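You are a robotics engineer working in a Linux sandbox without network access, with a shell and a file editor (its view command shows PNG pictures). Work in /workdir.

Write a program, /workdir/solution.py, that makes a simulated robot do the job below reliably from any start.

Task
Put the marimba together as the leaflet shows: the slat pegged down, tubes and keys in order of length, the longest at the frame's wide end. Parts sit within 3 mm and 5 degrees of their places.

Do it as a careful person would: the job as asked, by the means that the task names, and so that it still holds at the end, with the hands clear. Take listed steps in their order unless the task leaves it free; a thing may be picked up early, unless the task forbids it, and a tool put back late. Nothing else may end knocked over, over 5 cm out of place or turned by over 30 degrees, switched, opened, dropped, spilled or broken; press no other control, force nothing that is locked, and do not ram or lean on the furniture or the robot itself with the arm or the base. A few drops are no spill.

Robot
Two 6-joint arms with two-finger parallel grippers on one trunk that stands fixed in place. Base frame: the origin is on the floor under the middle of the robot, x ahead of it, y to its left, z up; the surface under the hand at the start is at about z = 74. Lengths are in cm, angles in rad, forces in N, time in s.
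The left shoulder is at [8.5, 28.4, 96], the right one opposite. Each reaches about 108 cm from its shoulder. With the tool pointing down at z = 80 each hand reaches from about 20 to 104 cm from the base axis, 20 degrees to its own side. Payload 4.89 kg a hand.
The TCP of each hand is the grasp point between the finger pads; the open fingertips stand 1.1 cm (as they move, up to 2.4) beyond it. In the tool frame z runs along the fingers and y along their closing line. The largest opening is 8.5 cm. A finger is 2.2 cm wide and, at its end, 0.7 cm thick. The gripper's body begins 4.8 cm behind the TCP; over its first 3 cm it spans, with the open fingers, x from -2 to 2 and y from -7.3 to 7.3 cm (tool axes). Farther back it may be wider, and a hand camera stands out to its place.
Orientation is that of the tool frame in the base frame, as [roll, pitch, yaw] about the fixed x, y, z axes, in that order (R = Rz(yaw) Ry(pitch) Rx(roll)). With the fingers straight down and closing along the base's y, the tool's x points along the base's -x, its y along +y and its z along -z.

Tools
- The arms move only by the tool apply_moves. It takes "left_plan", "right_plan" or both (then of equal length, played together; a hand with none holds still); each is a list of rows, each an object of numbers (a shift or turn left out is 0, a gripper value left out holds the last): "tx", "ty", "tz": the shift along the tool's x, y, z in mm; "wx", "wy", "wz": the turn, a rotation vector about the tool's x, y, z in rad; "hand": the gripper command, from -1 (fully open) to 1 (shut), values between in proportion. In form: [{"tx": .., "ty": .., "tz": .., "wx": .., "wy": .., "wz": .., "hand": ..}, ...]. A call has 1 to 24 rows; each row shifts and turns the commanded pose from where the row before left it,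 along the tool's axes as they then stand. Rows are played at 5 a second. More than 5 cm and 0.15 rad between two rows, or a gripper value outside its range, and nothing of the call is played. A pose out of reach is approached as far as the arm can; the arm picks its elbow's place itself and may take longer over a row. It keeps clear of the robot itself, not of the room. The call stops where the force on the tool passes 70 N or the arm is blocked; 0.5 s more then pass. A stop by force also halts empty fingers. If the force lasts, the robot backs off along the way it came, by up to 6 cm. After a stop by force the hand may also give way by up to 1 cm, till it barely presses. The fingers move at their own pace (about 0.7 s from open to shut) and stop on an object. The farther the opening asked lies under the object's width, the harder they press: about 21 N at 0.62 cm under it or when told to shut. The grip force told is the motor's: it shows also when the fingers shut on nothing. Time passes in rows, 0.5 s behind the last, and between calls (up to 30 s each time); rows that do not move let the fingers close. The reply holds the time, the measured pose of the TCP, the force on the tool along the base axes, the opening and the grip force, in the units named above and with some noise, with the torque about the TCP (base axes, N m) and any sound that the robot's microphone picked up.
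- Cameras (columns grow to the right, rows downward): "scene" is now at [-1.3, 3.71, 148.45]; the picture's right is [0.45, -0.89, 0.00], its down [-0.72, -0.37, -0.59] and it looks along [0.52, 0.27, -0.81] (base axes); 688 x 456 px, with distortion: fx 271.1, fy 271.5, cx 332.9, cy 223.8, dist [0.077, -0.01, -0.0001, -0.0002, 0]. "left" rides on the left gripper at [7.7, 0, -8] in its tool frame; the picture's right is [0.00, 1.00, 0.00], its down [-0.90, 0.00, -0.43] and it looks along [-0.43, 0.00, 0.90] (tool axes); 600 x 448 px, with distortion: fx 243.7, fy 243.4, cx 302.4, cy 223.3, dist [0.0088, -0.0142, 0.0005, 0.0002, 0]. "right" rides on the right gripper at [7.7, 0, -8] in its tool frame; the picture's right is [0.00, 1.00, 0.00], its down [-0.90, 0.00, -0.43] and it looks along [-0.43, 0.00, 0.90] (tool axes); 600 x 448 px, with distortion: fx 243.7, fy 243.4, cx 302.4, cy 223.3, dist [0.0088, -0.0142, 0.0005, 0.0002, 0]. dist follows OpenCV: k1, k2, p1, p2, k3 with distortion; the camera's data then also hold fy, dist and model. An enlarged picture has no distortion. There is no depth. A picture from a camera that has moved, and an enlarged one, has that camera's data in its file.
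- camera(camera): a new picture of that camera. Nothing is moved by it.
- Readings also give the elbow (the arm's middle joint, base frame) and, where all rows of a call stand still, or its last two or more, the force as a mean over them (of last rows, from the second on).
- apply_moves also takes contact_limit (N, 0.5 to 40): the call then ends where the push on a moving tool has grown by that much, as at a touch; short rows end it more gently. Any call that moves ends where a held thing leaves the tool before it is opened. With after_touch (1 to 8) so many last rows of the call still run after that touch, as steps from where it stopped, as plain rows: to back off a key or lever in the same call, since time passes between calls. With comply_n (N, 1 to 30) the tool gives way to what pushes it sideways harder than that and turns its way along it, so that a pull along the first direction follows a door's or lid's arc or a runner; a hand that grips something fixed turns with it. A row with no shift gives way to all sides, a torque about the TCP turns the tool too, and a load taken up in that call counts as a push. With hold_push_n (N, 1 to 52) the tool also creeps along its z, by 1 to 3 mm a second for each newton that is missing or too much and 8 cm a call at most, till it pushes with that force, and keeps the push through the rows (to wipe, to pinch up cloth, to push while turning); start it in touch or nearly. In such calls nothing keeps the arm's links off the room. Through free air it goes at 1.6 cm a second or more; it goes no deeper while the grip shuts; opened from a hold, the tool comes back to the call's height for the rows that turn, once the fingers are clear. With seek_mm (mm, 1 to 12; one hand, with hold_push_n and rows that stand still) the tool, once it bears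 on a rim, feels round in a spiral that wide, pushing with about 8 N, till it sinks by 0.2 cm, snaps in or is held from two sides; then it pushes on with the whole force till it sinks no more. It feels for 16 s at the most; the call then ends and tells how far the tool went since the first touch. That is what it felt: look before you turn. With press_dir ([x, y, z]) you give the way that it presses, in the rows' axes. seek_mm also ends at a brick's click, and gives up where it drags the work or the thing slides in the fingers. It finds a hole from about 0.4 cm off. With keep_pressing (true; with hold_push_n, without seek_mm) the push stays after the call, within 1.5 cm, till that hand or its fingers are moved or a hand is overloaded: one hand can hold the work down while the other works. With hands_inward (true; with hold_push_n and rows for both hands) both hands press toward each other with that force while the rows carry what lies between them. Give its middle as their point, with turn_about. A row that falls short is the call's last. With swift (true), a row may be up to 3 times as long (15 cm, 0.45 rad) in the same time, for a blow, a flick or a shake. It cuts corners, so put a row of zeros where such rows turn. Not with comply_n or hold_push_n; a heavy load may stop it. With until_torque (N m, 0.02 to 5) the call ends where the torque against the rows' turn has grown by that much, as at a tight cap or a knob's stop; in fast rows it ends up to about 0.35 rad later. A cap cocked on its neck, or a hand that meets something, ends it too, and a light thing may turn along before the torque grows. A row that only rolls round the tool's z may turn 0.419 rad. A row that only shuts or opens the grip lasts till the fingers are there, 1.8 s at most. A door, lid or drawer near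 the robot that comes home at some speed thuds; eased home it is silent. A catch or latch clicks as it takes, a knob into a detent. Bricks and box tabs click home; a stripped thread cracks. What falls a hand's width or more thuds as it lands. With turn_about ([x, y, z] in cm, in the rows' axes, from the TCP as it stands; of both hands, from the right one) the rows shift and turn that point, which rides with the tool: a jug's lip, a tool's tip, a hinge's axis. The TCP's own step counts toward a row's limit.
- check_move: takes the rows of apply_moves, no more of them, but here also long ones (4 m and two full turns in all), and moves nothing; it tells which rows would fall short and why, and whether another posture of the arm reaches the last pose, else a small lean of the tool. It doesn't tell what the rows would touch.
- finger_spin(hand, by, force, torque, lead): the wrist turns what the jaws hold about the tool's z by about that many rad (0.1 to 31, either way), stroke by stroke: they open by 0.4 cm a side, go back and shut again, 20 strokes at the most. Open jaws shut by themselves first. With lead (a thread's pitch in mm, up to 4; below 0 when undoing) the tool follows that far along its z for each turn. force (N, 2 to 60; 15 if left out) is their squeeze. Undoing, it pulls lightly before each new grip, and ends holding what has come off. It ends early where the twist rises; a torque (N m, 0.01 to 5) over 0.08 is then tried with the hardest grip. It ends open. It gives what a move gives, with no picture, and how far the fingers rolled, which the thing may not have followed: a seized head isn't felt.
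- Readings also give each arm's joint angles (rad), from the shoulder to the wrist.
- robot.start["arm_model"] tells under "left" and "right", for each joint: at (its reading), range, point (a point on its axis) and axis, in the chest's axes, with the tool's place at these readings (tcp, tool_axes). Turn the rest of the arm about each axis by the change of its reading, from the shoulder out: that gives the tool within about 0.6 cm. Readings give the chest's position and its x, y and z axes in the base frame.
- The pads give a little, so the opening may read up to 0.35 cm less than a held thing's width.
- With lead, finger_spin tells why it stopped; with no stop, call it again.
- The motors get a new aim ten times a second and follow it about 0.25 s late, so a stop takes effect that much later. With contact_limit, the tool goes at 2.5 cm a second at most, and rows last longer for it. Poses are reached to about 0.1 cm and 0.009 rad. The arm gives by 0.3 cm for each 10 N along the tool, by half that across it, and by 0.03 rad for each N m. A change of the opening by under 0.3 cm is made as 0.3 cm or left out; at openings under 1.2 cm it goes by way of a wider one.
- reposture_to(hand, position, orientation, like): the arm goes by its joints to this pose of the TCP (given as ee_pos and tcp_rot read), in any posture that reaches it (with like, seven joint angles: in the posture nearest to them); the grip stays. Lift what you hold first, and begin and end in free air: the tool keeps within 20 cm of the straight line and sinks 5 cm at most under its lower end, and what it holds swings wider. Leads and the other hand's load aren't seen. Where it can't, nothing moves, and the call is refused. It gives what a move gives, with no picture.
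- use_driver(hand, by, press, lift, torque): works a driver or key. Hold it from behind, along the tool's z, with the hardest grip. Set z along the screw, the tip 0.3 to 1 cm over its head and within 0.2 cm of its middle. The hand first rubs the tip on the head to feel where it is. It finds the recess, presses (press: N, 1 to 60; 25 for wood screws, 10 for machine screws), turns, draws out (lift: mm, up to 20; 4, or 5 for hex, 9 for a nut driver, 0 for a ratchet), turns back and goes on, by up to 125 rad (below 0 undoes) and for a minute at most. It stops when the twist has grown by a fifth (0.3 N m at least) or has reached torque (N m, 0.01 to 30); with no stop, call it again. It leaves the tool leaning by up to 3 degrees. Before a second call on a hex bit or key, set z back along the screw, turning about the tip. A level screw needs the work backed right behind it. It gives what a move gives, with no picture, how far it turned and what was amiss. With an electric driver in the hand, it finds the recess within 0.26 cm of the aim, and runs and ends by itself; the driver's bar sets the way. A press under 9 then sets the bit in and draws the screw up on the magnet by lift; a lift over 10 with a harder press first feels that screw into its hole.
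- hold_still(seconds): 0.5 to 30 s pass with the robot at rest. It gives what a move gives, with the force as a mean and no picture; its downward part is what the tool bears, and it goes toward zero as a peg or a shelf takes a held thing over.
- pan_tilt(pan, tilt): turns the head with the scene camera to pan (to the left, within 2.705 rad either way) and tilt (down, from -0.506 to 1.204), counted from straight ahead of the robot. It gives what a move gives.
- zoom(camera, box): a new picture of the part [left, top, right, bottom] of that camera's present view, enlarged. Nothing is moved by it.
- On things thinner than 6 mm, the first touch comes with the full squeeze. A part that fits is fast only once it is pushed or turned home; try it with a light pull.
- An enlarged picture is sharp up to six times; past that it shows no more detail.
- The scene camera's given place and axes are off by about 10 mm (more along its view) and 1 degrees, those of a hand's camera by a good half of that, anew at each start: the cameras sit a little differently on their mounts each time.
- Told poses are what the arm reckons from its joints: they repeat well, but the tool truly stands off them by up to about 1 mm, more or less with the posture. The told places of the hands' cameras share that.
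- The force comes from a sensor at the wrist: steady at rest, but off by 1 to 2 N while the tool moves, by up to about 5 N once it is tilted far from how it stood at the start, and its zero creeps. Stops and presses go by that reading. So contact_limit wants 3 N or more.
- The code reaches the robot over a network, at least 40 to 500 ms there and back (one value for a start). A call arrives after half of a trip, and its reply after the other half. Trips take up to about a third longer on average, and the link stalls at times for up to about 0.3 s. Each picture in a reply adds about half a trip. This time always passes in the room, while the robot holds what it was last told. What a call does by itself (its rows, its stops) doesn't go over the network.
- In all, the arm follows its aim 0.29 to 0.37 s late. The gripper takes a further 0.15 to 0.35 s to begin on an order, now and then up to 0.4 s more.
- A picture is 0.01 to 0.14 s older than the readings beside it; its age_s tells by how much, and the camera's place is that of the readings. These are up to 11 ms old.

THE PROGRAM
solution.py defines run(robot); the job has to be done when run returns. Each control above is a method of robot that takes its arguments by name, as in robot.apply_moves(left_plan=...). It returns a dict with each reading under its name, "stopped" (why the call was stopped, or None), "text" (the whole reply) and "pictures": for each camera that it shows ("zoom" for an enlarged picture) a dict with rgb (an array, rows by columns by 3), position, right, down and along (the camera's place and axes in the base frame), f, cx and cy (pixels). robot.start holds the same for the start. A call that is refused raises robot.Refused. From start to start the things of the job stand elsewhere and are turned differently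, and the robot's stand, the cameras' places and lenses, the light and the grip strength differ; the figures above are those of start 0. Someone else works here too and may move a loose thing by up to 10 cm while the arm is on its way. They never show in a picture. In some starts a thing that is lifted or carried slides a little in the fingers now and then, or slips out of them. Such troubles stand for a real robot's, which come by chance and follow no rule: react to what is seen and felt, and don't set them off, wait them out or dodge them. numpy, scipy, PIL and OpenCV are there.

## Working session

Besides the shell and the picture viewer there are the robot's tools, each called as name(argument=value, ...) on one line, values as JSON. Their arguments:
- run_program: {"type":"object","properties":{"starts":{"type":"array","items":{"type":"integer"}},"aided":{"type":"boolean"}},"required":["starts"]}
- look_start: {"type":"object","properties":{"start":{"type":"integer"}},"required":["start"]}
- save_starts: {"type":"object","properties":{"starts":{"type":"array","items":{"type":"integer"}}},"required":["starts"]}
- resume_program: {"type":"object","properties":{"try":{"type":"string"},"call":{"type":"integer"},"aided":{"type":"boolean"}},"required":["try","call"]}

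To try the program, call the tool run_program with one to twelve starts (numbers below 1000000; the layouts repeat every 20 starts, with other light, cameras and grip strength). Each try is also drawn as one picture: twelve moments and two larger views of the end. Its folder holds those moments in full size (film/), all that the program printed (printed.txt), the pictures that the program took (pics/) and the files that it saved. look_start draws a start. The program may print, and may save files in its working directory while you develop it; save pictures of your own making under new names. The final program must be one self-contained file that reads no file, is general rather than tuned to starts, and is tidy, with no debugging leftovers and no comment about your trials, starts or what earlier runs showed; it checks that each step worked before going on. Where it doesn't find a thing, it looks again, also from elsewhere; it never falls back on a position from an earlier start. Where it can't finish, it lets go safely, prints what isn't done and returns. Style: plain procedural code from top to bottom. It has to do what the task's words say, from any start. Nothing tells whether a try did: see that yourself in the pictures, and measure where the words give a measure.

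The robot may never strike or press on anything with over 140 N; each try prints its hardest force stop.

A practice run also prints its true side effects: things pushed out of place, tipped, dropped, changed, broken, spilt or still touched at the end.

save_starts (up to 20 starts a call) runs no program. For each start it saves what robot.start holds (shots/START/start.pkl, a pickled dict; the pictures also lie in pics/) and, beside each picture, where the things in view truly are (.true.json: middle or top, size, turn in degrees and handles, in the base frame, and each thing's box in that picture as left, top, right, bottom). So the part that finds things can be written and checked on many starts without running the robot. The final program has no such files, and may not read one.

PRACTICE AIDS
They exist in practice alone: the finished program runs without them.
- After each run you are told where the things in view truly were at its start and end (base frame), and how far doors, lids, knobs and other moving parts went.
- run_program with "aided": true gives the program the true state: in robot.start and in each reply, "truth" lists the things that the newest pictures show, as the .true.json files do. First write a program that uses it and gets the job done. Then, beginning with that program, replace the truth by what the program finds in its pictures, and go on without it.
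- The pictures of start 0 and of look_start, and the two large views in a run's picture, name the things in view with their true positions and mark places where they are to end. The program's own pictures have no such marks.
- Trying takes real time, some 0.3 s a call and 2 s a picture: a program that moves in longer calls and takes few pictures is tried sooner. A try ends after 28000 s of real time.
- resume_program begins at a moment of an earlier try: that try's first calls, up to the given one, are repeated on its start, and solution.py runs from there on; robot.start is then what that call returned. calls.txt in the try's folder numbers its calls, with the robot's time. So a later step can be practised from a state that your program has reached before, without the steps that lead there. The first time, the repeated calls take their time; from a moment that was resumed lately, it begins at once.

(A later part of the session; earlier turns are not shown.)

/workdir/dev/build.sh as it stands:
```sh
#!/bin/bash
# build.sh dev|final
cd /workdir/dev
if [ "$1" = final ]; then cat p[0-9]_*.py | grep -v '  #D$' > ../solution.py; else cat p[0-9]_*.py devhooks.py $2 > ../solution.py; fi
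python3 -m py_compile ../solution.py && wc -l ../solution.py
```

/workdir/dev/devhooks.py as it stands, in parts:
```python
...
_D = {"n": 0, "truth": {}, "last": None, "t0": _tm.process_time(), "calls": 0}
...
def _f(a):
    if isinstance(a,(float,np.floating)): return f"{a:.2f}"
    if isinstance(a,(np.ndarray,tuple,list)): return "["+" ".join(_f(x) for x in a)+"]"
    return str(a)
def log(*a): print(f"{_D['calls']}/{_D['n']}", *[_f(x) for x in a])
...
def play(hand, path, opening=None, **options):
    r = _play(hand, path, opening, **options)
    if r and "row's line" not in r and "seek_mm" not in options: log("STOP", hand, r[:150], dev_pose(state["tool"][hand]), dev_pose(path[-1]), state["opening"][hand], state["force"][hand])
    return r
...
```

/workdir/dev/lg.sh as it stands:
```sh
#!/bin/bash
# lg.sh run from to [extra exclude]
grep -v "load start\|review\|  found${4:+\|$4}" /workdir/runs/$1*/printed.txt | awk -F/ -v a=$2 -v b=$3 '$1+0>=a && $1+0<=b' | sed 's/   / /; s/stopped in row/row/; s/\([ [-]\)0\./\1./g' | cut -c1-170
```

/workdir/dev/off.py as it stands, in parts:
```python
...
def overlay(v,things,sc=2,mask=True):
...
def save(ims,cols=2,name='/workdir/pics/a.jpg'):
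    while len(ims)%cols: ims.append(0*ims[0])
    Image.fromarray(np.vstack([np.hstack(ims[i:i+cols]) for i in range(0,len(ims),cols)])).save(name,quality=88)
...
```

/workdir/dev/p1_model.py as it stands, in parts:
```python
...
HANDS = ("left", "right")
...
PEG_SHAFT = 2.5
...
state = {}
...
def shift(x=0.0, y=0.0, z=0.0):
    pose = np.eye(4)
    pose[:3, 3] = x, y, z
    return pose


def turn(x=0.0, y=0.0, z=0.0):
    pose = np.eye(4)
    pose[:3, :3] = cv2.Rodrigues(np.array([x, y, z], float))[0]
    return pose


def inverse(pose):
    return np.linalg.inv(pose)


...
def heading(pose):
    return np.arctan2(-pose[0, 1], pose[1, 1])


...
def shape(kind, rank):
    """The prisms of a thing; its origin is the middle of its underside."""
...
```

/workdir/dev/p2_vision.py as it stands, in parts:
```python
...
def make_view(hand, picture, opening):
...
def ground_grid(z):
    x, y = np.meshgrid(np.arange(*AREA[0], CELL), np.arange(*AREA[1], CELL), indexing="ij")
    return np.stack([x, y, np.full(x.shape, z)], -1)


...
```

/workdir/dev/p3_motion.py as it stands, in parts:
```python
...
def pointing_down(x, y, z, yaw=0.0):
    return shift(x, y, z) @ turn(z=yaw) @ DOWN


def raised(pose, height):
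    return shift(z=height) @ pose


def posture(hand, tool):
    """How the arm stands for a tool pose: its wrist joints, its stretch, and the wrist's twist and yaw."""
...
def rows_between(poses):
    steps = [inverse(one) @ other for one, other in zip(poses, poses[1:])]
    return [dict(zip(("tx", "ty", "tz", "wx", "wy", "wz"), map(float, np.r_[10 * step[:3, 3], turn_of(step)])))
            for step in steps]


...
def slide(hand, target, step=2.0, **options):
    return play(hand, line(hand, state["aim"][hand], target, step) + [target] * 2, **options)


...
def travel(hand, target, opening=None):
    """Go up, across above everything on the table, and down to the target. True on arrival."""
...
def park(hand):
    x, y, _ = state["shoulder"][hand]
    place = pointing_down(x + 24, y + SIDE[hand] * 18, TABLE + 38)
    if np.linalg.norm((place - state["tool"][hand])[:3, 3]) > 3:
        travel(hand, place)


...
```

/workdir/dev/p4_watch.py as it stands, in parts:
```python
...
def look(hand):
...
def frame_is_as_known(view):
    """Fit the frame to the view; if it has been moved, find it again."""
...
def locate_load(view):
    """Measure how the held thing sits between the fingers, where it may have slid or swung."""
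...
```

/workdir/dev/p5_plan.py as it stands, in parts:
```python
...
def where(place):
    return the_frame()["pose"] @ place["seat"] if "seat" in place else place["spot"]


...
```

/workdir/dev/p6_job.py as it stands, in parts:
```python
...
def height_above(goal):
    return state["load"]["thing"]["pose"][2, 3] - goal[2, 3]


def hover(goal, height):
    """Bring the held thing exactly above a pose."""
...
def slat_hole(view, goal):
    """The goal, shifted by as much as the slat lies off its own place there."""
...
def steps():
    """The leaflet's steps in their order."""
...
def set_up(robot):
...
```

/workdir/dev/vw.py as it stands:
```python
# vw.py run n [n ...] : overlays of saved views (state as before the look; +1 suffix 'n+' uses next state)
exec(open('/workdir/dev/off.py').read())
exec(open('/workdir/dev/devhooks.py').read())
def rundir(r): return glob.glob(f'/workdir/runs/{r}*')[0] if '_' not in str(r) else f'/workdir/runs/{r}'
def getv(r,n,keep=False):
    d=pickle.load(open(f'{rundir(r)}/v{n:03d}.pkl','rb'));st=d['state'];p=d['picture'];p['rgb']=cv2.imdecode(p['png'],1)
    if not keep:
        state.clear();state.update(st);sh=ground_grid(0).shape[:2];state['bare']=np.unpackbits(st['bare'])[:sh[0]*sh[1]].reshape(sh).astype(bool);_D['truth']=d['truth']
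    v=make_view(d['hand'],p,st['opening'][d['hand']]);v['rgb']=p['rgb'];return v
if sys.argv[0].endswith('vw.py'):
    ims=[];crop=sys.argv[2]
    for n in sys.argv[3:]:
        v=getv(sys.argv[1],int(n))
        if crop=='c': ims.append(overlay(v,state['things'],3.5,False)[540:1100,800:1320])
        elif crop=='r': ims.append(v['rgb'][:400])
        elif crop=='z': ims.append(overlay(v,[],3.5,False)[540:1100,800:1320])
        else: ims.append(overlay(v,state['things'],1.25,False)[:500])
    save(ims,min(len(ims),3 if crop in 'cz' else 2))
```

View /workdir/pics/a.jpg

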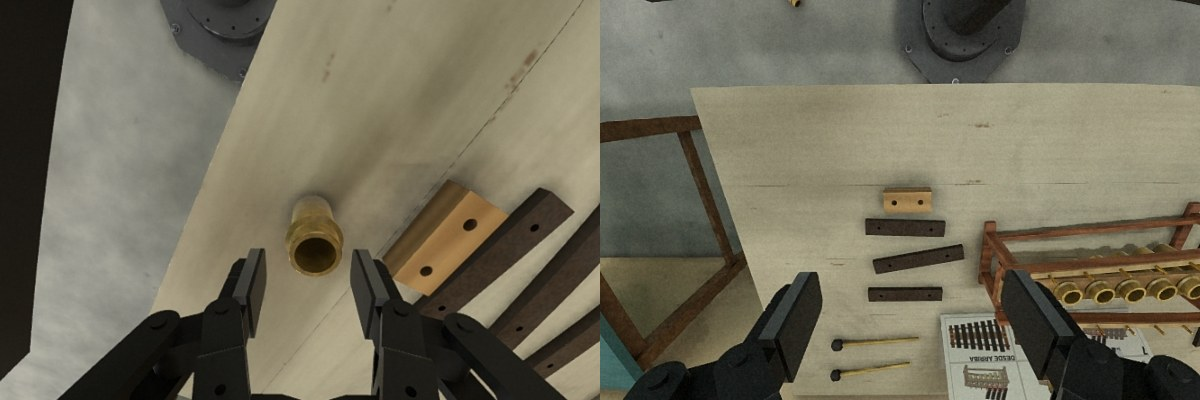

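```bash
cd /workdir/dev; cat > x1.py <<'EOF'

def run(robot):
    set_up(robot)
    for h in HANDS: park(h)
    def chk(hand, poses):
        r = robot.check_move(**{hand+"_plan": rows_between([state["aim"][hand]]+poses)})
        return r
    r = chk("right", [pointing_down(40,-10,100,0.8), pointing_down(26.2,33,96,1.56), pointing_down(26.2,33,76.4,1.56)])
    print({k:v for k,v in r.items()})
    r = chk("left", [pointing_down(35,40,100,-0.8), pointing_down(26.2,28,96,-1.56), pointing_down(26.2,28,76.4,-1.56)])
    print({k:v for k,v in r.items()})
    r = chk("left", [pointing_down(35,40,100,-0.8)])
    print({k:v for k,v in r.items()})
    res=[]
    for hand,yaws,via in (("left",(-1.58,1.56),(35,30)),("right",(1.56,-1.58),(40,0))):
        for yaw in yaws:
            for y in (18.7,23.5,28.3,33.1,37.9):
                for sl in (0,0.3,-0.3,0.55,-0.55):
                    T=pointing_down(26.2,y,76.6,yaw)@turn(y=sl)
                    r=chk(hand,[pointing_down(*via,100,yaw/2),raised(T,17),T])
                    a=posture(hand,T)
                    res.append((hand,T,r["text"]))
                    print(hand,yaw,y,sl,_f([a["stretch"],a["radius"],a["twist"]]),r["text"][:260].replace("\n"," | "))
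    _pk.dump((res,robot.start["arm_model"]),open("res.pkl","wb"))
    travel("left",pointing_down(26.2,28,85,-1.56)); print(_D["last"]["text"])
    slide("left",pointing_down(26.2,28,78,-1.56)); print(_D["last"]["text"]); print(list(_D["last"]))
    print(" "*3000)
EOF
./build.sh dev x1.py
```

```text
1710 ../solution.py
```

run_program(starts=[13], aided=true)

```text
start 13: the program ran to its end; ended at 37 s after 107 calls; force stops 0; side effects: none; picture: runs/011_start13/film.png
truly, at the start (base frame, cm): marimba frame middle [46.6, 28.5, 81.7], turned -79.0 degrees; tube slat middle [26.2, 30.7, 74.4], turned -91.0 degrees; slat peg middle [33.4, -3.6, 76.1], turned -162.0 degrees; slat peg middle [43.2, -17.7, 76.1], turned -82.0 degrees; longest bamboo tube middle [30.2, 2.4, 79.8], turned 136.0 degrees; longest marimba key middle [50.2, 68.1, 74.5], turned -4.0 degrees; second longest bamboo tube middle [34.6, 81.2, 79.3], turned 86.0 degrees; second longest marimba key middle [38.4, 64.1, 74.5], turned -2.0 degrees; third longest bamboo tube middle [37.6, 3.1, 78.9], turned -87.0 degrees; third longest marimba key middle [59.3, 67.8, 74.5], turned 170.0 degrees; middle bamboo tube middle [24.2, 54.0, 78.4], turned 73.0 degrees; middle marimba key middle [51.5, -3.5, 74.5], turned 0.0 degrees; third shortest bamboo tube middle [27.2, -13.0, 78.0], turned 114.0 degrees; third shortest marimba key middle [43.7, 61.8, 74.5], turned 0.0 degrees; second shortest bamboo tube middle [28.5, 71.9, 77.5], turned 58.0 degrees; second shortest marimba key middle [69.2, 2.5, 74.5], turned 73.0 degrees
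truly, at the end (base frame, cm): marimba frame middle [46.6, 28.5, 81.7], turned -79.0 degrees; tube slat middle [26.2, 30.7, 74.4], turned -91.0 degrees; slat peg middle [33.4, -3.6, 76.1], turned -162.0 degrees; slat peg middle [43.2, -17.7, 76.1], turned -82.0 degrees; longest bamboo tube middle [30.2, 2.4, 79.8], turned 136.0 degrees; longest marimba key middle [50.2, 68.1, 74.5], turned -4.0 degrees; second longest bamboo tube middle [34.6, 81.2, 79.3], turned 86.0 degrees; second longest marimba key middle [38.4, 64.1, 74.5], turned -2.0 degrees; third longest bamboo tube middle [37.6, 3.1, 78.9], turned -87.0 degrees; third longest marimba key middle [59.3, 67.8, 74.5], turned 170.0 degrees; middle bamboo tube middle [24.2, 54.0, 78.4], turned 73.0 degrees; middle marimba key middle [51.5, -3.5, 74.5], turned 0.0 degrees; third shortest bamboo tube middle [27.2, -13.0, 78.0], turned 114.0 degrees; third shortest marimba key middle [43.7, 61.8, 74.5], turned 0.0 degrees; second shortest bamboo tube middle [28.5, 71.9, 77.5], turned 58.0 degrees; second shortest marimba key middle [69.2, 2.5, 74.5], turned 73.0 degrees
```

```bash
cd /workdir; f=$(ls -d runs/011*)/printed.txt; head -3 $f | cut -c1-1300; sed -n 4,28p $f | cut -c1-200; tail -52 $f | grep -v "^right_\|^chest\|^head" | cut -c1-400
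```

```text
{'stopped': None, 'text': 'right hand would fall short: row 2, 3 (row 2: the arm would meet the other arm; short by 10.1 cm and 0.175 rad; no clear posture reaches the last pose from here; it does with the tool turned by [0.0, 0.262, 0.0] rad about the base axes)', 'right hand would fall short': 'row 2, 3 (row 2: the arm would meet the other arm; short by 10.1 cm and 0.175 rad; no clear posture reaches the last pose from here; it does with the tool turned by [0.0, 0.262, 0.0] rad about the base axes)', 'truth': [{'name': 'marimba frame', 'centre': [46.6, 28.5, 81.7], 'size': [40.0, 18.7, 15.4], 'yaw': -79.0, 'tilt': 0, 'foot_top_z': [74.0, 89.4]}, {'name': 'tube slat', 'centre': [26.2, 30.7, 74.4], 'size': [39.0, 4.2, 0.9], 'yaw': -91.0, 'tilt': 0, 'foot_top_z': [74.0, 74.9]}, {'name': 'slat peg', 'centre': [33.4, -3.6, 76.1], 'size': [1.6, 1.6, 4.2], 'yaw': -162.0, 'tilt': 0, 'foot_top_z': [74.0, 78.2]}, {'name': 'slat peg', 'centre': [43.2, -17.7, 76.1], 'size': [1.6, 1.6, 4.2], 'yaw': -82.0, 'tilt': 0, 'foot_top_z': [74.0, 78.2]}, {'name': 'longest bamboo tube', 'centre': [30.2, 2.4, 79.8], 'size': [3.7, 3.5, 11.6], 'yaw': 136.0, 'tilt': 0, 'foot_top_z': [74.0, 85.6]}, {'name': 'longest marimba key', 'centre': [50.2, 68.1, 74.5], 'size': [3.0, 21.0, 1.1], 'yaw': -4.0, 'tilt': 
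{'stopped': None, 'text': "left hand would fall short: row 3 (row 3: the arm would meet the robot's body; short by 6.6 cm and 0.0 rad; another posture of the arm reaches the last pose)", 'left hand would fall short': "row 3 (row 3: the arm would meet the robot's body; short by 6.6 cm and 0.0 rad; another posture of the arm reaches the last pose)", 'truth': [{'name': 'marimba frame', 'centre': [46.6, 28.5, 81.7], 'size': [40.0, 18.7, 15.4], 'yaw': -79.0, 'tilt': 0, 'foot_top_z': [74.0, 89.4]}, {'name': 'tube slat', 'centre': [26.2, 30.7, 74.4], 'size': [39.0, 4.2, 0.9], 'yaw': -91.0, 'tilt': 0, 'foot_top_z': [74.0, 74.9]}, {'name': 'slat peg', 'centre': [33.4, -3.6, 76.1], 'size': [1.6, 1.6, 4.2], 'yaw': -162.0, 'tilt': 0, 'foot_top_z': [74.0, 78.2]}, {'name': 'slat peg', 'centre': [43.2, -17.7, 76.1], 'size': [1.6, 1.6, 4.2], 'yaw': -82.0, 'tilt': 0, 'foot_top_z': [74.0, 78.2]}, {'name': 'longest bamboo tube', 'centre': [30.2, 2.4, 79.8], 'size': [3.7, 3.5, 11.6], 'yaw': 136.0, 'tilt': 0, 'foot_top_z': [74.0, 85.6]}, {'name': 'longest marimba key', 'centre': [50.2, 68.1, 74.5], 'size': [3.0, 21.0, 1.1], 'yaw': -4.0, 'tilt': 0, 'foot_top_z': [74.0, 75.1]}, {'name': 'second longest bamboo tube', 'centre': [34.6, 81.2, 79.3], 'size': [3.7, 3.5, 10.7], 'yaw': 86.0, 'tilt': 0, 'foot_t
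{'stopped': None, 'text': 'every row is in reach', 'every row is in reach': '', 'truth': [{'name': 'marimba frame', 'centre': [46.6, 28.5, 81.7], 'size': [40.0, 18.7, 15.4], 'yaw': -79.0, 'tilt': 0, 'foot_top_z': [74.0, 89.4]}, {'name': 'tube slat', 'centre': [26.2, 30.7, 74.4], 'size': [39.0, 4.2, 0.9], 'yaw': -91.0, 'tilt': 0, 'foot_top_z': [74.0, 74.9]}, {'name': 'slat peg', 'centre': [33.4, -3.6, 76.1], 'size': [1.6, 1.6, 4.2], 'yaw': -162.0, 'tilt': 0, 'foot_top_z': [74.0, 78.2]}, {'name': 'slat peg', 'centre': [43.2, -17.7, 76.1], 'size': [1.6, 1.6, 4.2], 'yaw': -82.0, 'tilt': 0, 'foot_top_z': [74.0, 78.2]}, {'name': 'longest bamboo tube', 'centre': [30.2, 2.4, 79.8], 'size': [3.7, 3.5, 11.6], 'yaw': 136.0, 'tilt': 0, 'foot_top_z': [74.0, 85.6]}, {'name': 'longest marimba key', 'centre': [50.2, 68.1, 74.5], 'size': [3.0, 21.0, 1.1], 'yaw': -4.0, 'tilt': 0, 'foot_top_z': [74.0, 75.1]}, {'name': 'second longest bamboo tube', 'centre': [34.6, 81.2, 79.3], 'size': [3.7, 3.5, 10.7], 'yaw': 86.0, 'tilt': 0, 'foot_top_z': [74.0, 84.7]}, {'name': 'second longest marimba key', 'centre': [38.4, 64.1, 74.5], 'size': [3.0, 19.9, 1.1], 'yaw': -2.0, 'tilt': 0, 'foot_top_z': [74.0, 75.1]}, {'name': 'third longest bamboo tube', 'centre': [37.6, 3.1, 78.9], 'size': [3.7, 3.5, 9.8], 'yaw': -
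left -1.58 18.7 0 [18.40 30.82 -1.17] every row is in reach
left -1.58 18.7 0.3 [24.70 36.49 -0.95] every row is in reach
left -1.58 18.7 -0.3 [12.63 25.90 -1.45] left hand would fall short: row 3 (row 3: the arm would meet the robot's body; short by 5.7 cm and 0.0 rad; no clear posture reaches the last pose from here; i
left -1.58 18.7 0.55 [30.07 41.16 -0.77] every row is in reach
left -1.58 18.7 -0.55 [8.92 22.93 -1.75] left hand would fall short: row 3 (row 3: the arm would meet the robot's body; short by 10.6 cm and 0.0 rad; another posture of the arm reaches the last pose)
left -1.58 23.5 0 [14.69 27.38 -1.35] every row is in reach
left -1.58 23.5 0.3 [20.46 32.59 -1.08] every row is in reach
left -1.58 23.5 -0.3 [9.86 23.22 -1.69] left hand would fall short: row 3 (row 3: the arm would meet the robot's body; short by 8.5 cm and 0.0 rad; another posture of the arm reaches the last pose)
left -1.58 23.5 0.55 [25.53 37.05 -0.88] every row is in reach
left -1.58 23.5 -0.55 [7.58 21.14 -2.05] left hand would fall short: row 2, 3 (row 2: the arm would meet the robot's body; short by 0.9 cm and 0.07 rad; another posture of the arm reaches the last pos
left -1.58 28.3 0 [11.45 24.40 -1.57] left hand would fall short: row 3 (row 3: the arm would meet the robot's body; short by 6.5 cm and 0.0 rad; another posture of the arm reaches the last pose)
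left -1.58 28.3 0.3 [16.41 28.97 -1.24] every row is in reach
left -1.58 28.3 -0.3 [8.21 21.29 -1.97] left hand would fall short: row 2, 3 (row 2: the arm would meet the robot's body; short by 0.7 cm and 0.052 rad; another posture of the arm reaches the last pos
left -1.58 28.3 0.55 [21.07 33.11 -1.01] every row is in reach
left -1.58 28.3 -0.55 [7.69 20.34 -2.33] left hand would fall short: row 2, 3 (row 2: the arm would meet the robot's body; short by 2.9 cm and 0.244 rad; another posture of the arm reaches the last po
left -1.58 33.1 0 [8.94 22.07 -1.82] left hand would fall short: row 3 (row 3: the arm would meet the robot's body; short by 8.8 cm and 0.0 rad; another posture of the arm reaches the last pose)
left -1.58 33.1 0.3 [12.66 25.74 -1.45] left hand would fall short: row 3 (row 3: the arm would meet the robot's body; short by 5.5 cm and 0.0 rad; no clear posture reaches the last pose from here; it
left -1.58 33.1 -0.3 [7.80 20.34 -2.24] left hand would fall short: row 2, 3 (row 2: the arm would meet the robot's body; short by 2.2 cm and 0.157 rad; another posture of the arm reaches the last pos
left -1.58 33.1 0.55 [16.73 29.44 -1.18] every row is in reach
left -1.58 33.1 -0.55 [8.73 20.66 -2.55] left hand would fall short: row 2, 3 (row 2: the arm would meet the robot's body; short by 3.8 cm and 0.332 rad; another posture of the arm reaches the last po
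left -1.58 37.9 0 [7.43 20.61 -2.09] left hand would fall short: row 3 (row 3: the arm would meet the robot's body; short by 9.8 cm and 0.0 rad; another posture of the arm reaches the last pose)
left -1.58 37.9 0.3 [9.39 23.05 -1.70] left hand would fall short: row 3 (row 3: the arm would meet the robot's body; short by 9.3 cm and 0.0 rad; another posture of the arm reaches the last pose)
left -1.58 37.9 -0.3 [8.36 20.50 -2.47] left hand would fall short: row 2, 3 (row 2: the arm would meet the robot's body; short by 3.5 cm and 0.209 rad; another posture of the arm reaches the last pos
left -1.58 37.9 0.55 [12.66 26.14 -1.40] left hand would fall short: row 3 (row 3: the arm would meet the robot's body; short by 6.8 cm and 0.0 rad; no clear posture reaches the last pose from here; i
left -1.58 37.9 -0.55 [10.55 22.05 -2.70] left hand would fall short: row 2, 3 (row 2: the arm would meet the robot's body; short by 5.0 cm and 0.367 rad; another posture of the arm reaches the last p
right -1.58 37.9 0.3 [64.68 75.50 -2.72] right hand would fall short: row 2, 3 (row 2: the arm would meet the other arm; short by 11.1 cm and 0.227 rad; no clear posture reaches the last pose from here; it does with the tool turned by [0.0, 0.244, 0.07] rad about the base axes)
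right -1.58 37.9 -0.3 [79.05 89.40 -2.79] right hand would fall short: row 2, 3 (row 2: the arm would meet the other arm; short by 12.6 cm and 0.262 rad; no clear posture reaches the last pose from here; it does with the tool turned by [0.367, 0.349, -0.105] rad about the base axes)
right -1.58 37.9 0.55 [60.24 70.21 -2.73] right hand would fall short: row 2, 3 (row 2: the arm would meet the other arm; short by 10.5 cm and 0.244 rad; no clear posture reaches the last pose from here; it does with the tool turned by [0.0, 0.227, 0.14] rad about the base axes)
right -1.58 37.9 -0.55 [85.38 94.77 -2.84] right hand would fall short: row 2, 3 (row 2: the arm would meet the other arm; short by 13.5 cm and 0.314 rad; no clear posture reaches the last pose from here)
time_s: 35.7
left_ee_pos: [26.18, 27.93, 84.97]
left_tcp_rot: [-3.14, 0.0, 1.585]
left_force: [-0.3, -0.4, -0.9]
left_mean force: [0.14, -0.4, -1.12]
left_ft_torque: [0.04, -0.05, 0.01]
left_opening: 8.51
left_grip_force: 0.0
left_joint angles: [0.031, -0.494, 0.0, 2.731, 2.236, 1.571, -1.525]
left_elbow: [-14.19, 41.91, 133.4]
left joints allow a turn about the tool's z of: [1.396, -4.538]
4/0 STOP left the arm fell short [26.21 27.90 82.96 -1.56 0.00] [26.20 28.00 78.00 -1.56 0.00] 8.51 [-0.50 0.40 -0.20]
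time_s: 36.9
left_ee_pos: [26.19, 27.91, 82.94]
left_tcp_rot: [-3.14, 0.0, 1.585]
left_force: [-0.5, 0.4, -0.2]
left_ft_torque: [-0.06, -0.07, 0.01]
left_opening: 8.51
left_grip_force: 0.2
left_joint angles: [0.031, -0.41, 0.0, 2.77, 2.358, 1.571, -1.524]
left_elbow: [-11.01, 41.8, 135.0]
left hand out of reach, approached as far as the arm can: row 2 (row 2: the arm would meet the robot's body; short by 1.4 cm and 0.0 rad)
left joints allow a turn about the tool's z of: [1.396, -4.538]
['stopped', 'text', 'time_s', 'left_ee_pos', 'left_tcp_rot', 'left_force', 'left_ft_torque', 'left_opening', 'left_grip_force', 'left_joint angles', 'left_elbow', 'left hand out of reach, approached as far as the arm can', 'right_ee_pos', 'right_tcp_rot', 'right_force', 'right_ft_torque', 'right_opening', 'right_grip_force', 'right_joint angles', 'right_elbow', "left joints allow a turn about the 
                                                                                                                                                                                                                                                                                                                                                                                                                
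```

```bash
cd /workdir/dev
cat >> devhooks.py <<'EOF'
def restore(robot, run, n):
    d=_pk.load(open(f"/workdir/runs/{run}/v{n:03d}.pkl","rb")); st=d["state"]; sh=ground_grid(0).shape[:2]
    st["bare"]=np.unpackbits(st["bare"])[:sh[0]*sh[1]].reshape(sh).astype(bool)
    state.clear(); state.update(failures=[]); state.update(st, robot=robot); _D["calls"]=d["call"]; _D["n"]=n; _D["truth"]=d["truth"]
def guarded(f):
    def g(robot):
        try: f(robot)
        except Exception: print(_tb.format_exc())
        log("END cpu", _tm.process_time()-_D["t0"]); print(" " * 3000)
    return g
EOF
cat > x1.py <<'EOF'

@guarded
def run(robot):
    restore(robot,"010_start5",39)
    load=state["load"]; hand=load["hand"]; th=load["thing"]
    play(hand,[state["aim"][hand]]*2)
    step=steps()[2]
    spin=turn(z=heading(inverse(where(step))@th["pose"]))
    view=look(hand); locate_load(view); frame_is_as_known(view)
    goal=where(step)@spin; mouth=slat_hole(view,goal)
    log("tool yaw",heading(state["tool"][hand]),"goal x axis",goal[:3,0],"tool x",state["tool"][hand][:3,0])
    def zoom(name):
        r=robot.zoom(camera=hand,box=[250,165,350,240]); _pk.dump((r["pictures"]["zoom"],state["tool"][hand],th["pose"],mouth),open(name+".pkl","wb"))
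    for i,(dx,dy) in enumerate([(0.3,0),(0.2,0),(0.1,0),(0.05,0),(0,0),(-0.05,0),(-.1,0),(-.15,0),(-.2,0),(-.25,0),(-.3,0),(-.4,0)]):
        hover(mouth@shift(dx,dy),PEG_SHAFT+0.4)
        if i in (0,6): zoom(f"za{i}")
        out=[]
        for lim in (3,8):
            st=slide(hand, raised(state["aim"][hand], 1.95-height_above(goal)), 0.1, contact_limit=lim)
            out+= [(inverse(mouth)@th["pose"])[:3,3], state["force"][hand]]
            if not st: break
        log("PECK",dx,*out)
        if i in (0,4,6): zoom(f"zb{i}")
        if i==0: print(_D["last"]["stopped"])
        slide(hand, raised(state["aim"][hand], PEG_SHAFT+0.4-height_above(goal)),0.5)
    view=look(hand); locate_load(view); frame_is_as_known(view); slat_hole(view,goal)
EOF
./build.sh dev x1.py; grep -c "lower 1.95" ../runs/010_start18/printed.txt; ./lg.sh 010_start18 0 500 | grep "lower.*row" | grep -v "lower -.1"; ./lg.sh 010_start5 220 230 "  frame\|slat hole\|hover"
```

```text
1719 ../solution.py
2
226/55 lower 6.30 6.55 [.00 -.30 -.40] row 15 (left hand):
220/51 load .97 err[.06 -.05 -.10]
220/51 misfit .15 10.19 .01 [.13 .03 10.19]
226/51 lower 9.00 9.11 [-1.30 .00 .30] None
227/51 lower .50 .45 [-.60 .30 -.10] None
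228/51 lower -.15 .13 [-1.10 -.20 1.30] row 6 (right hand):
```

resume_program(try="010_start5", call=156, aided=true)

```text
start 5: the program ran to its end; ended at 459 s after 65 calls; force stops 0; side effects: marimba peg is still touched; picture: runs/012_start5/film.png
truly, at the start (base frame, cm): marimba frame middle [55.8, 13.1, 81.7], turned -88.0 degrees; tube slat middle [37.0, 14.8, 74.4], turned -103.0 degrees; slat peg middle [44.3, -18.6, 76.3], turned -88.0 degrees; slat peg middle [59.4, -32.5, 76.1], turned 130.0 degrees; longest bamboo tube middle [35.3, -18.2, 79.8], turned 125.0 degrees; longest marimba key middle [54.7, 47.8, 74.5], turned 1.0 degrees; second longest bamboo tube middle [35.4, 58.3, 79.3], turned -22.0 degrees; second longest marimba key middle [42.4, 47.7, 74.5], turned 7.0 degrees; third longest bamboo tube middle [44.2, -12.5, 78.9], turned -94.0 degrees; third longest marimba key middle [74.6, 50.7, 74.5], turned 103.0 degrees; middle bamboo tube middle [35.8, 39.0, 78.4], turned -159.0 degrees; middle marimba key middle [57.3, -18.6, 74.5], turned 11.0 degrees; third shortest bamboo tube middle [38.5, -35.0, 78.0], turned -35.0 degrees; third shortest marimba key middle [48.9, 50.0, 74.5], turned -1.0 degrees; second shortest bamboo tube middle [32.5, 51.7, 77.5], turned -93.0 degrees; second shortest marimba key middle [66.1, -21.1, 74.5], turned -180.0 degrees
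truly, at the end (base frame, cm): marimba frame middle [55.6, 13.2, 81.7], turned -88.0 degrees; tube slat middle [55.4, 13.1, 84.9], turned -89.0 degrees; slat peg middle [55.0, 31.5, 84.9], turned -32.0 degrees; slat peg middle [55.8, -5.3, 87.7], turned 129.0 degrees; longest bamboo tube middle [35.3, -18.2, 79.8], turned 125.0 degrees; longest marimba key middle [54.7, 47.8, 74.5], turned 1.0 degrees; second longest bamboo tube middle [35.4, 58.3, 79.3], turned -22.0 degrees; second longest marimba key middle [42.4, 47.7, 74.5], turned 7.0 degrees; third longest bamboo tube middle [44.2, -12.5, 78.9], turned -94.0 degrees; third longest marimba key middle [74.6, 50.7, 74.5], turned 103.0 degrees; middle bamboo tube middle [35.8, 39.0, 78.4], turned -159.0 degrees; middle marimba key middle [57.3, -18.6, 74.5], turned 11.0 degrees; third shortest bamboo tube middle [38.5, -35.0, 78.0], turned -35.0 degrees; third shortest marimba key middle [48.9, 50.0, 74.5], turned -1.0 degrees; second shortest bamboo tube middle [32.5, 51.7, 77.5], turned -93.0 degrees; second shortest marimba key middle [66.1, -21.1, 74.5], turned -180.0 degrees
```

```bash
cd /workdir; grep -av "hover\|load start" runs/012*/printed.txt | cut -c1-330 | head -40
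```

```text
158/40   load 0.96 err[-0.11 -0.08 0.07]
158/40   frame 0.90 [0.01 0.04 -0.03] err[-0.05 -0.08 -0.10]
158/40   slat hole [-0.01 0.00 0.01] [0.92 265]
158/40 tool yaw 0.03 goal x axis [1.00 0.03 -0.00] tool x [-1.00 -0.03 -0.00]
163/40 PECK 0.30 [0.27 0.00 2.63] [-0.10 -0.20 0.70] [0.30 -0.01 2.62] [-0.30 -0.20 1.30]
stopped in row 6 (right hand): the force on the tool changed by as much as was asked; the commanded pose now lies on the row's line, as far along as the tool got
168/40 PECK 0.20 [0.22 0.05 2.61] [-0.30 -0.20 1.00] [0.22 0.05 2.61] [-0.10 -0.10 0.90]
173/40 PECK 0.10 [0.06 0.04 2.53] [-0.10 -0.10 0.40] [0.01 0.04 2.48] [-0.60 -0.20 1.10]
178/40 PECK 0.05 [0.00 0.03 2.46] [-0.70 -0.30 0.10] [0.01 0.02 2.03] [-0.10 -0.10 0.10]
182/40 PECK 0 [0.03 0.03 2.00] [-0.40 -0.40 0.30]
186/40 PECK -0.05 [-0.07 0.02 2.01] [-0.10 -0.10 0.30]
192/40 PECK -0.10 [-0.07 0.01 1.96] [0.00 -0.10 0.30]
197/40 PECK -0.15 [-0.10 0.01 2.44] [-0.30 0.10 0.20] [-0.15 0.01 1.98] [-0.50 -0.20 0.30]
201/40 PECK -0.20 [-0.21 -0.00 2.04] [-0.10 0.00 0.20]
205/40 PECK -0.25 [-0.22 -0.01 1.89] [-0.50 -0.10 0.30]
209/40 PECK -0.30 [-0.29 -0.05 1.91] [-0.30 0.00 -0.10]
214/40 PECK -0.40 [-0.37 -0.04 2.45] [0.00 0.30 -0.20] [-0.44 -0.07 2.00] [0.00 0.30 0.40]
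216/41   load 0.98 err[-0.11 -0.03 0.12]
216/41   frame 0.70 [0.00 -0.00 -0.06] err[-0.05 -0.07 -0.13]
216/41   slat hole [-0.38 -0.02 0.03] [0.96 249]
216/41 END cpu 1.13
                                                                                                                                                                                                                                                                                                                                          
```

```bash
cd /workdir/dev; cat off.py | head -40; cat > t6.py <<'EOF'
exec(open('/workdir/dev/vw.py').read())
v=getv('012_start5',40)
ims=[]
for n in ('za0','zb0','za6','zb6'):
    p,tool,pose,mouth=pickle.load(open(f'/workdir/runs/012_start5/{n}.pkl','rb'))
    if n=='za0': print({k:v for k,v in p.items() if k!='rgb'},np.shape(p['rgb']))
    z=make_view('right',p,1.6); z['rgb']=np.asarray(p['rgb'],np.uint8)
    state['load']['thing']['pose']=pose
    ims.append(overlay(z,state['things'],1.2,False))
save(ims,2)
EOF
python3 t6.py
```

```text
import pickle,glob,sys,time
from PIL import Image
for f in sorted(glob.glob('/workdir/dev/p[0-9]_*.py')): exec(compile(open(f).read(),f,'exec'))
np.set_printoptions(precision=2,suppress=True,linewidth=200)
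def reset():
    state.clear()
    state.update(things=[],white={},calibrated=set(),mount={h:np.eye(4) for h in HANDS},camera={},bare=np.zeros(ground_grid(0).shape[:2],bool))
def loadv(f,h):
    p=pickle.load(open(f,'rb'))
    if h not in state['camera']:
        C=shift(*CAMERA_IN_TOOL);C[:3,:3]=p['tool'][1].T@told_camera(p)[:3,:3];state['camera'][h]=C
    v=make_view(h,p,p.get('opening',8.5));v['rgb']=p['rgb'];return v
def overlay(v,things,sc=2,mask=True):
    im=cv2.resize(v['rgb'],None,fx=sc,fy=sc,interpolation=cv2.INTER_CUBIC)
    if mask:
        cs,_=cv2.findContours(cv2.resize(free_pixels(v),None,fx=sc,fy=sc).round().astype(np.uint8),cv2.RETR_LIST,cv2.CHAIN_APPROX_SIMPLE);cv2.drawContours(im,cs,-1,(80,120,255))
    for t in things:
        if t['kind']=='leaflet':
            for q in project(v,skin_of(t)[::7]): cv2.circle(im,tuple(int(a) for a in q*sc),1,(255,255,0),-1)
            continue
        e=match_edges(t,v,[o for o in things if o is not t],2.)
        if e is None: continue
        for q,o,tr in zip(e['pixel'],e['offset'],e['trust']):
            cv2.circle(im,tuple(np.round(((q+.5)*sc-.5)*16).astype(int).tolist()),14,(0,255,255) if abs(o)<1.3 and tr>.5 else (255,0,255),-1,cv2.LINE_AA,4)
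    return im
def save(ims,cols=2,name='/workdir/pics/a.jpg'):
    while len(ims)%cols: ims.append(0*ims[0])
    Image.fromarray(np.vstack([np.hstack(ims[i:i+cols]) for i in range(0,len(ims),cols)])).save(name,quality=88)
NAMES=['longest','second longest','third longest','middle','third shortest','second shortest','shortest']
def tname(t): return {'frame':'marimba frame','slat':'tube slat','peg':'slat peg','tube':NAMES[t['rank']]+' bamboo tube','key':NAMES[t['rank']]+' marimba key'}.get(t['kind'])
def terr(t,truth):
    c=[middle_of(t)-q['centre'] for q in truth if q['name']==tname(t)]
    return min(c,key=np.linalg.norm) if c else None
{'position': array([48.45, -5.43, 99.  ]), 'right': array([-0.03,  1.  , -0.  ]), 'down': array([0.9 , 0.03, 0.44]), 'along': array([ 0.44,  0.01, -0.9 ]), 'f': 1449.5, 'cx': 314.3, 'cy': 347.1, 'age_s': 0.023} (447, 600, 3)
```

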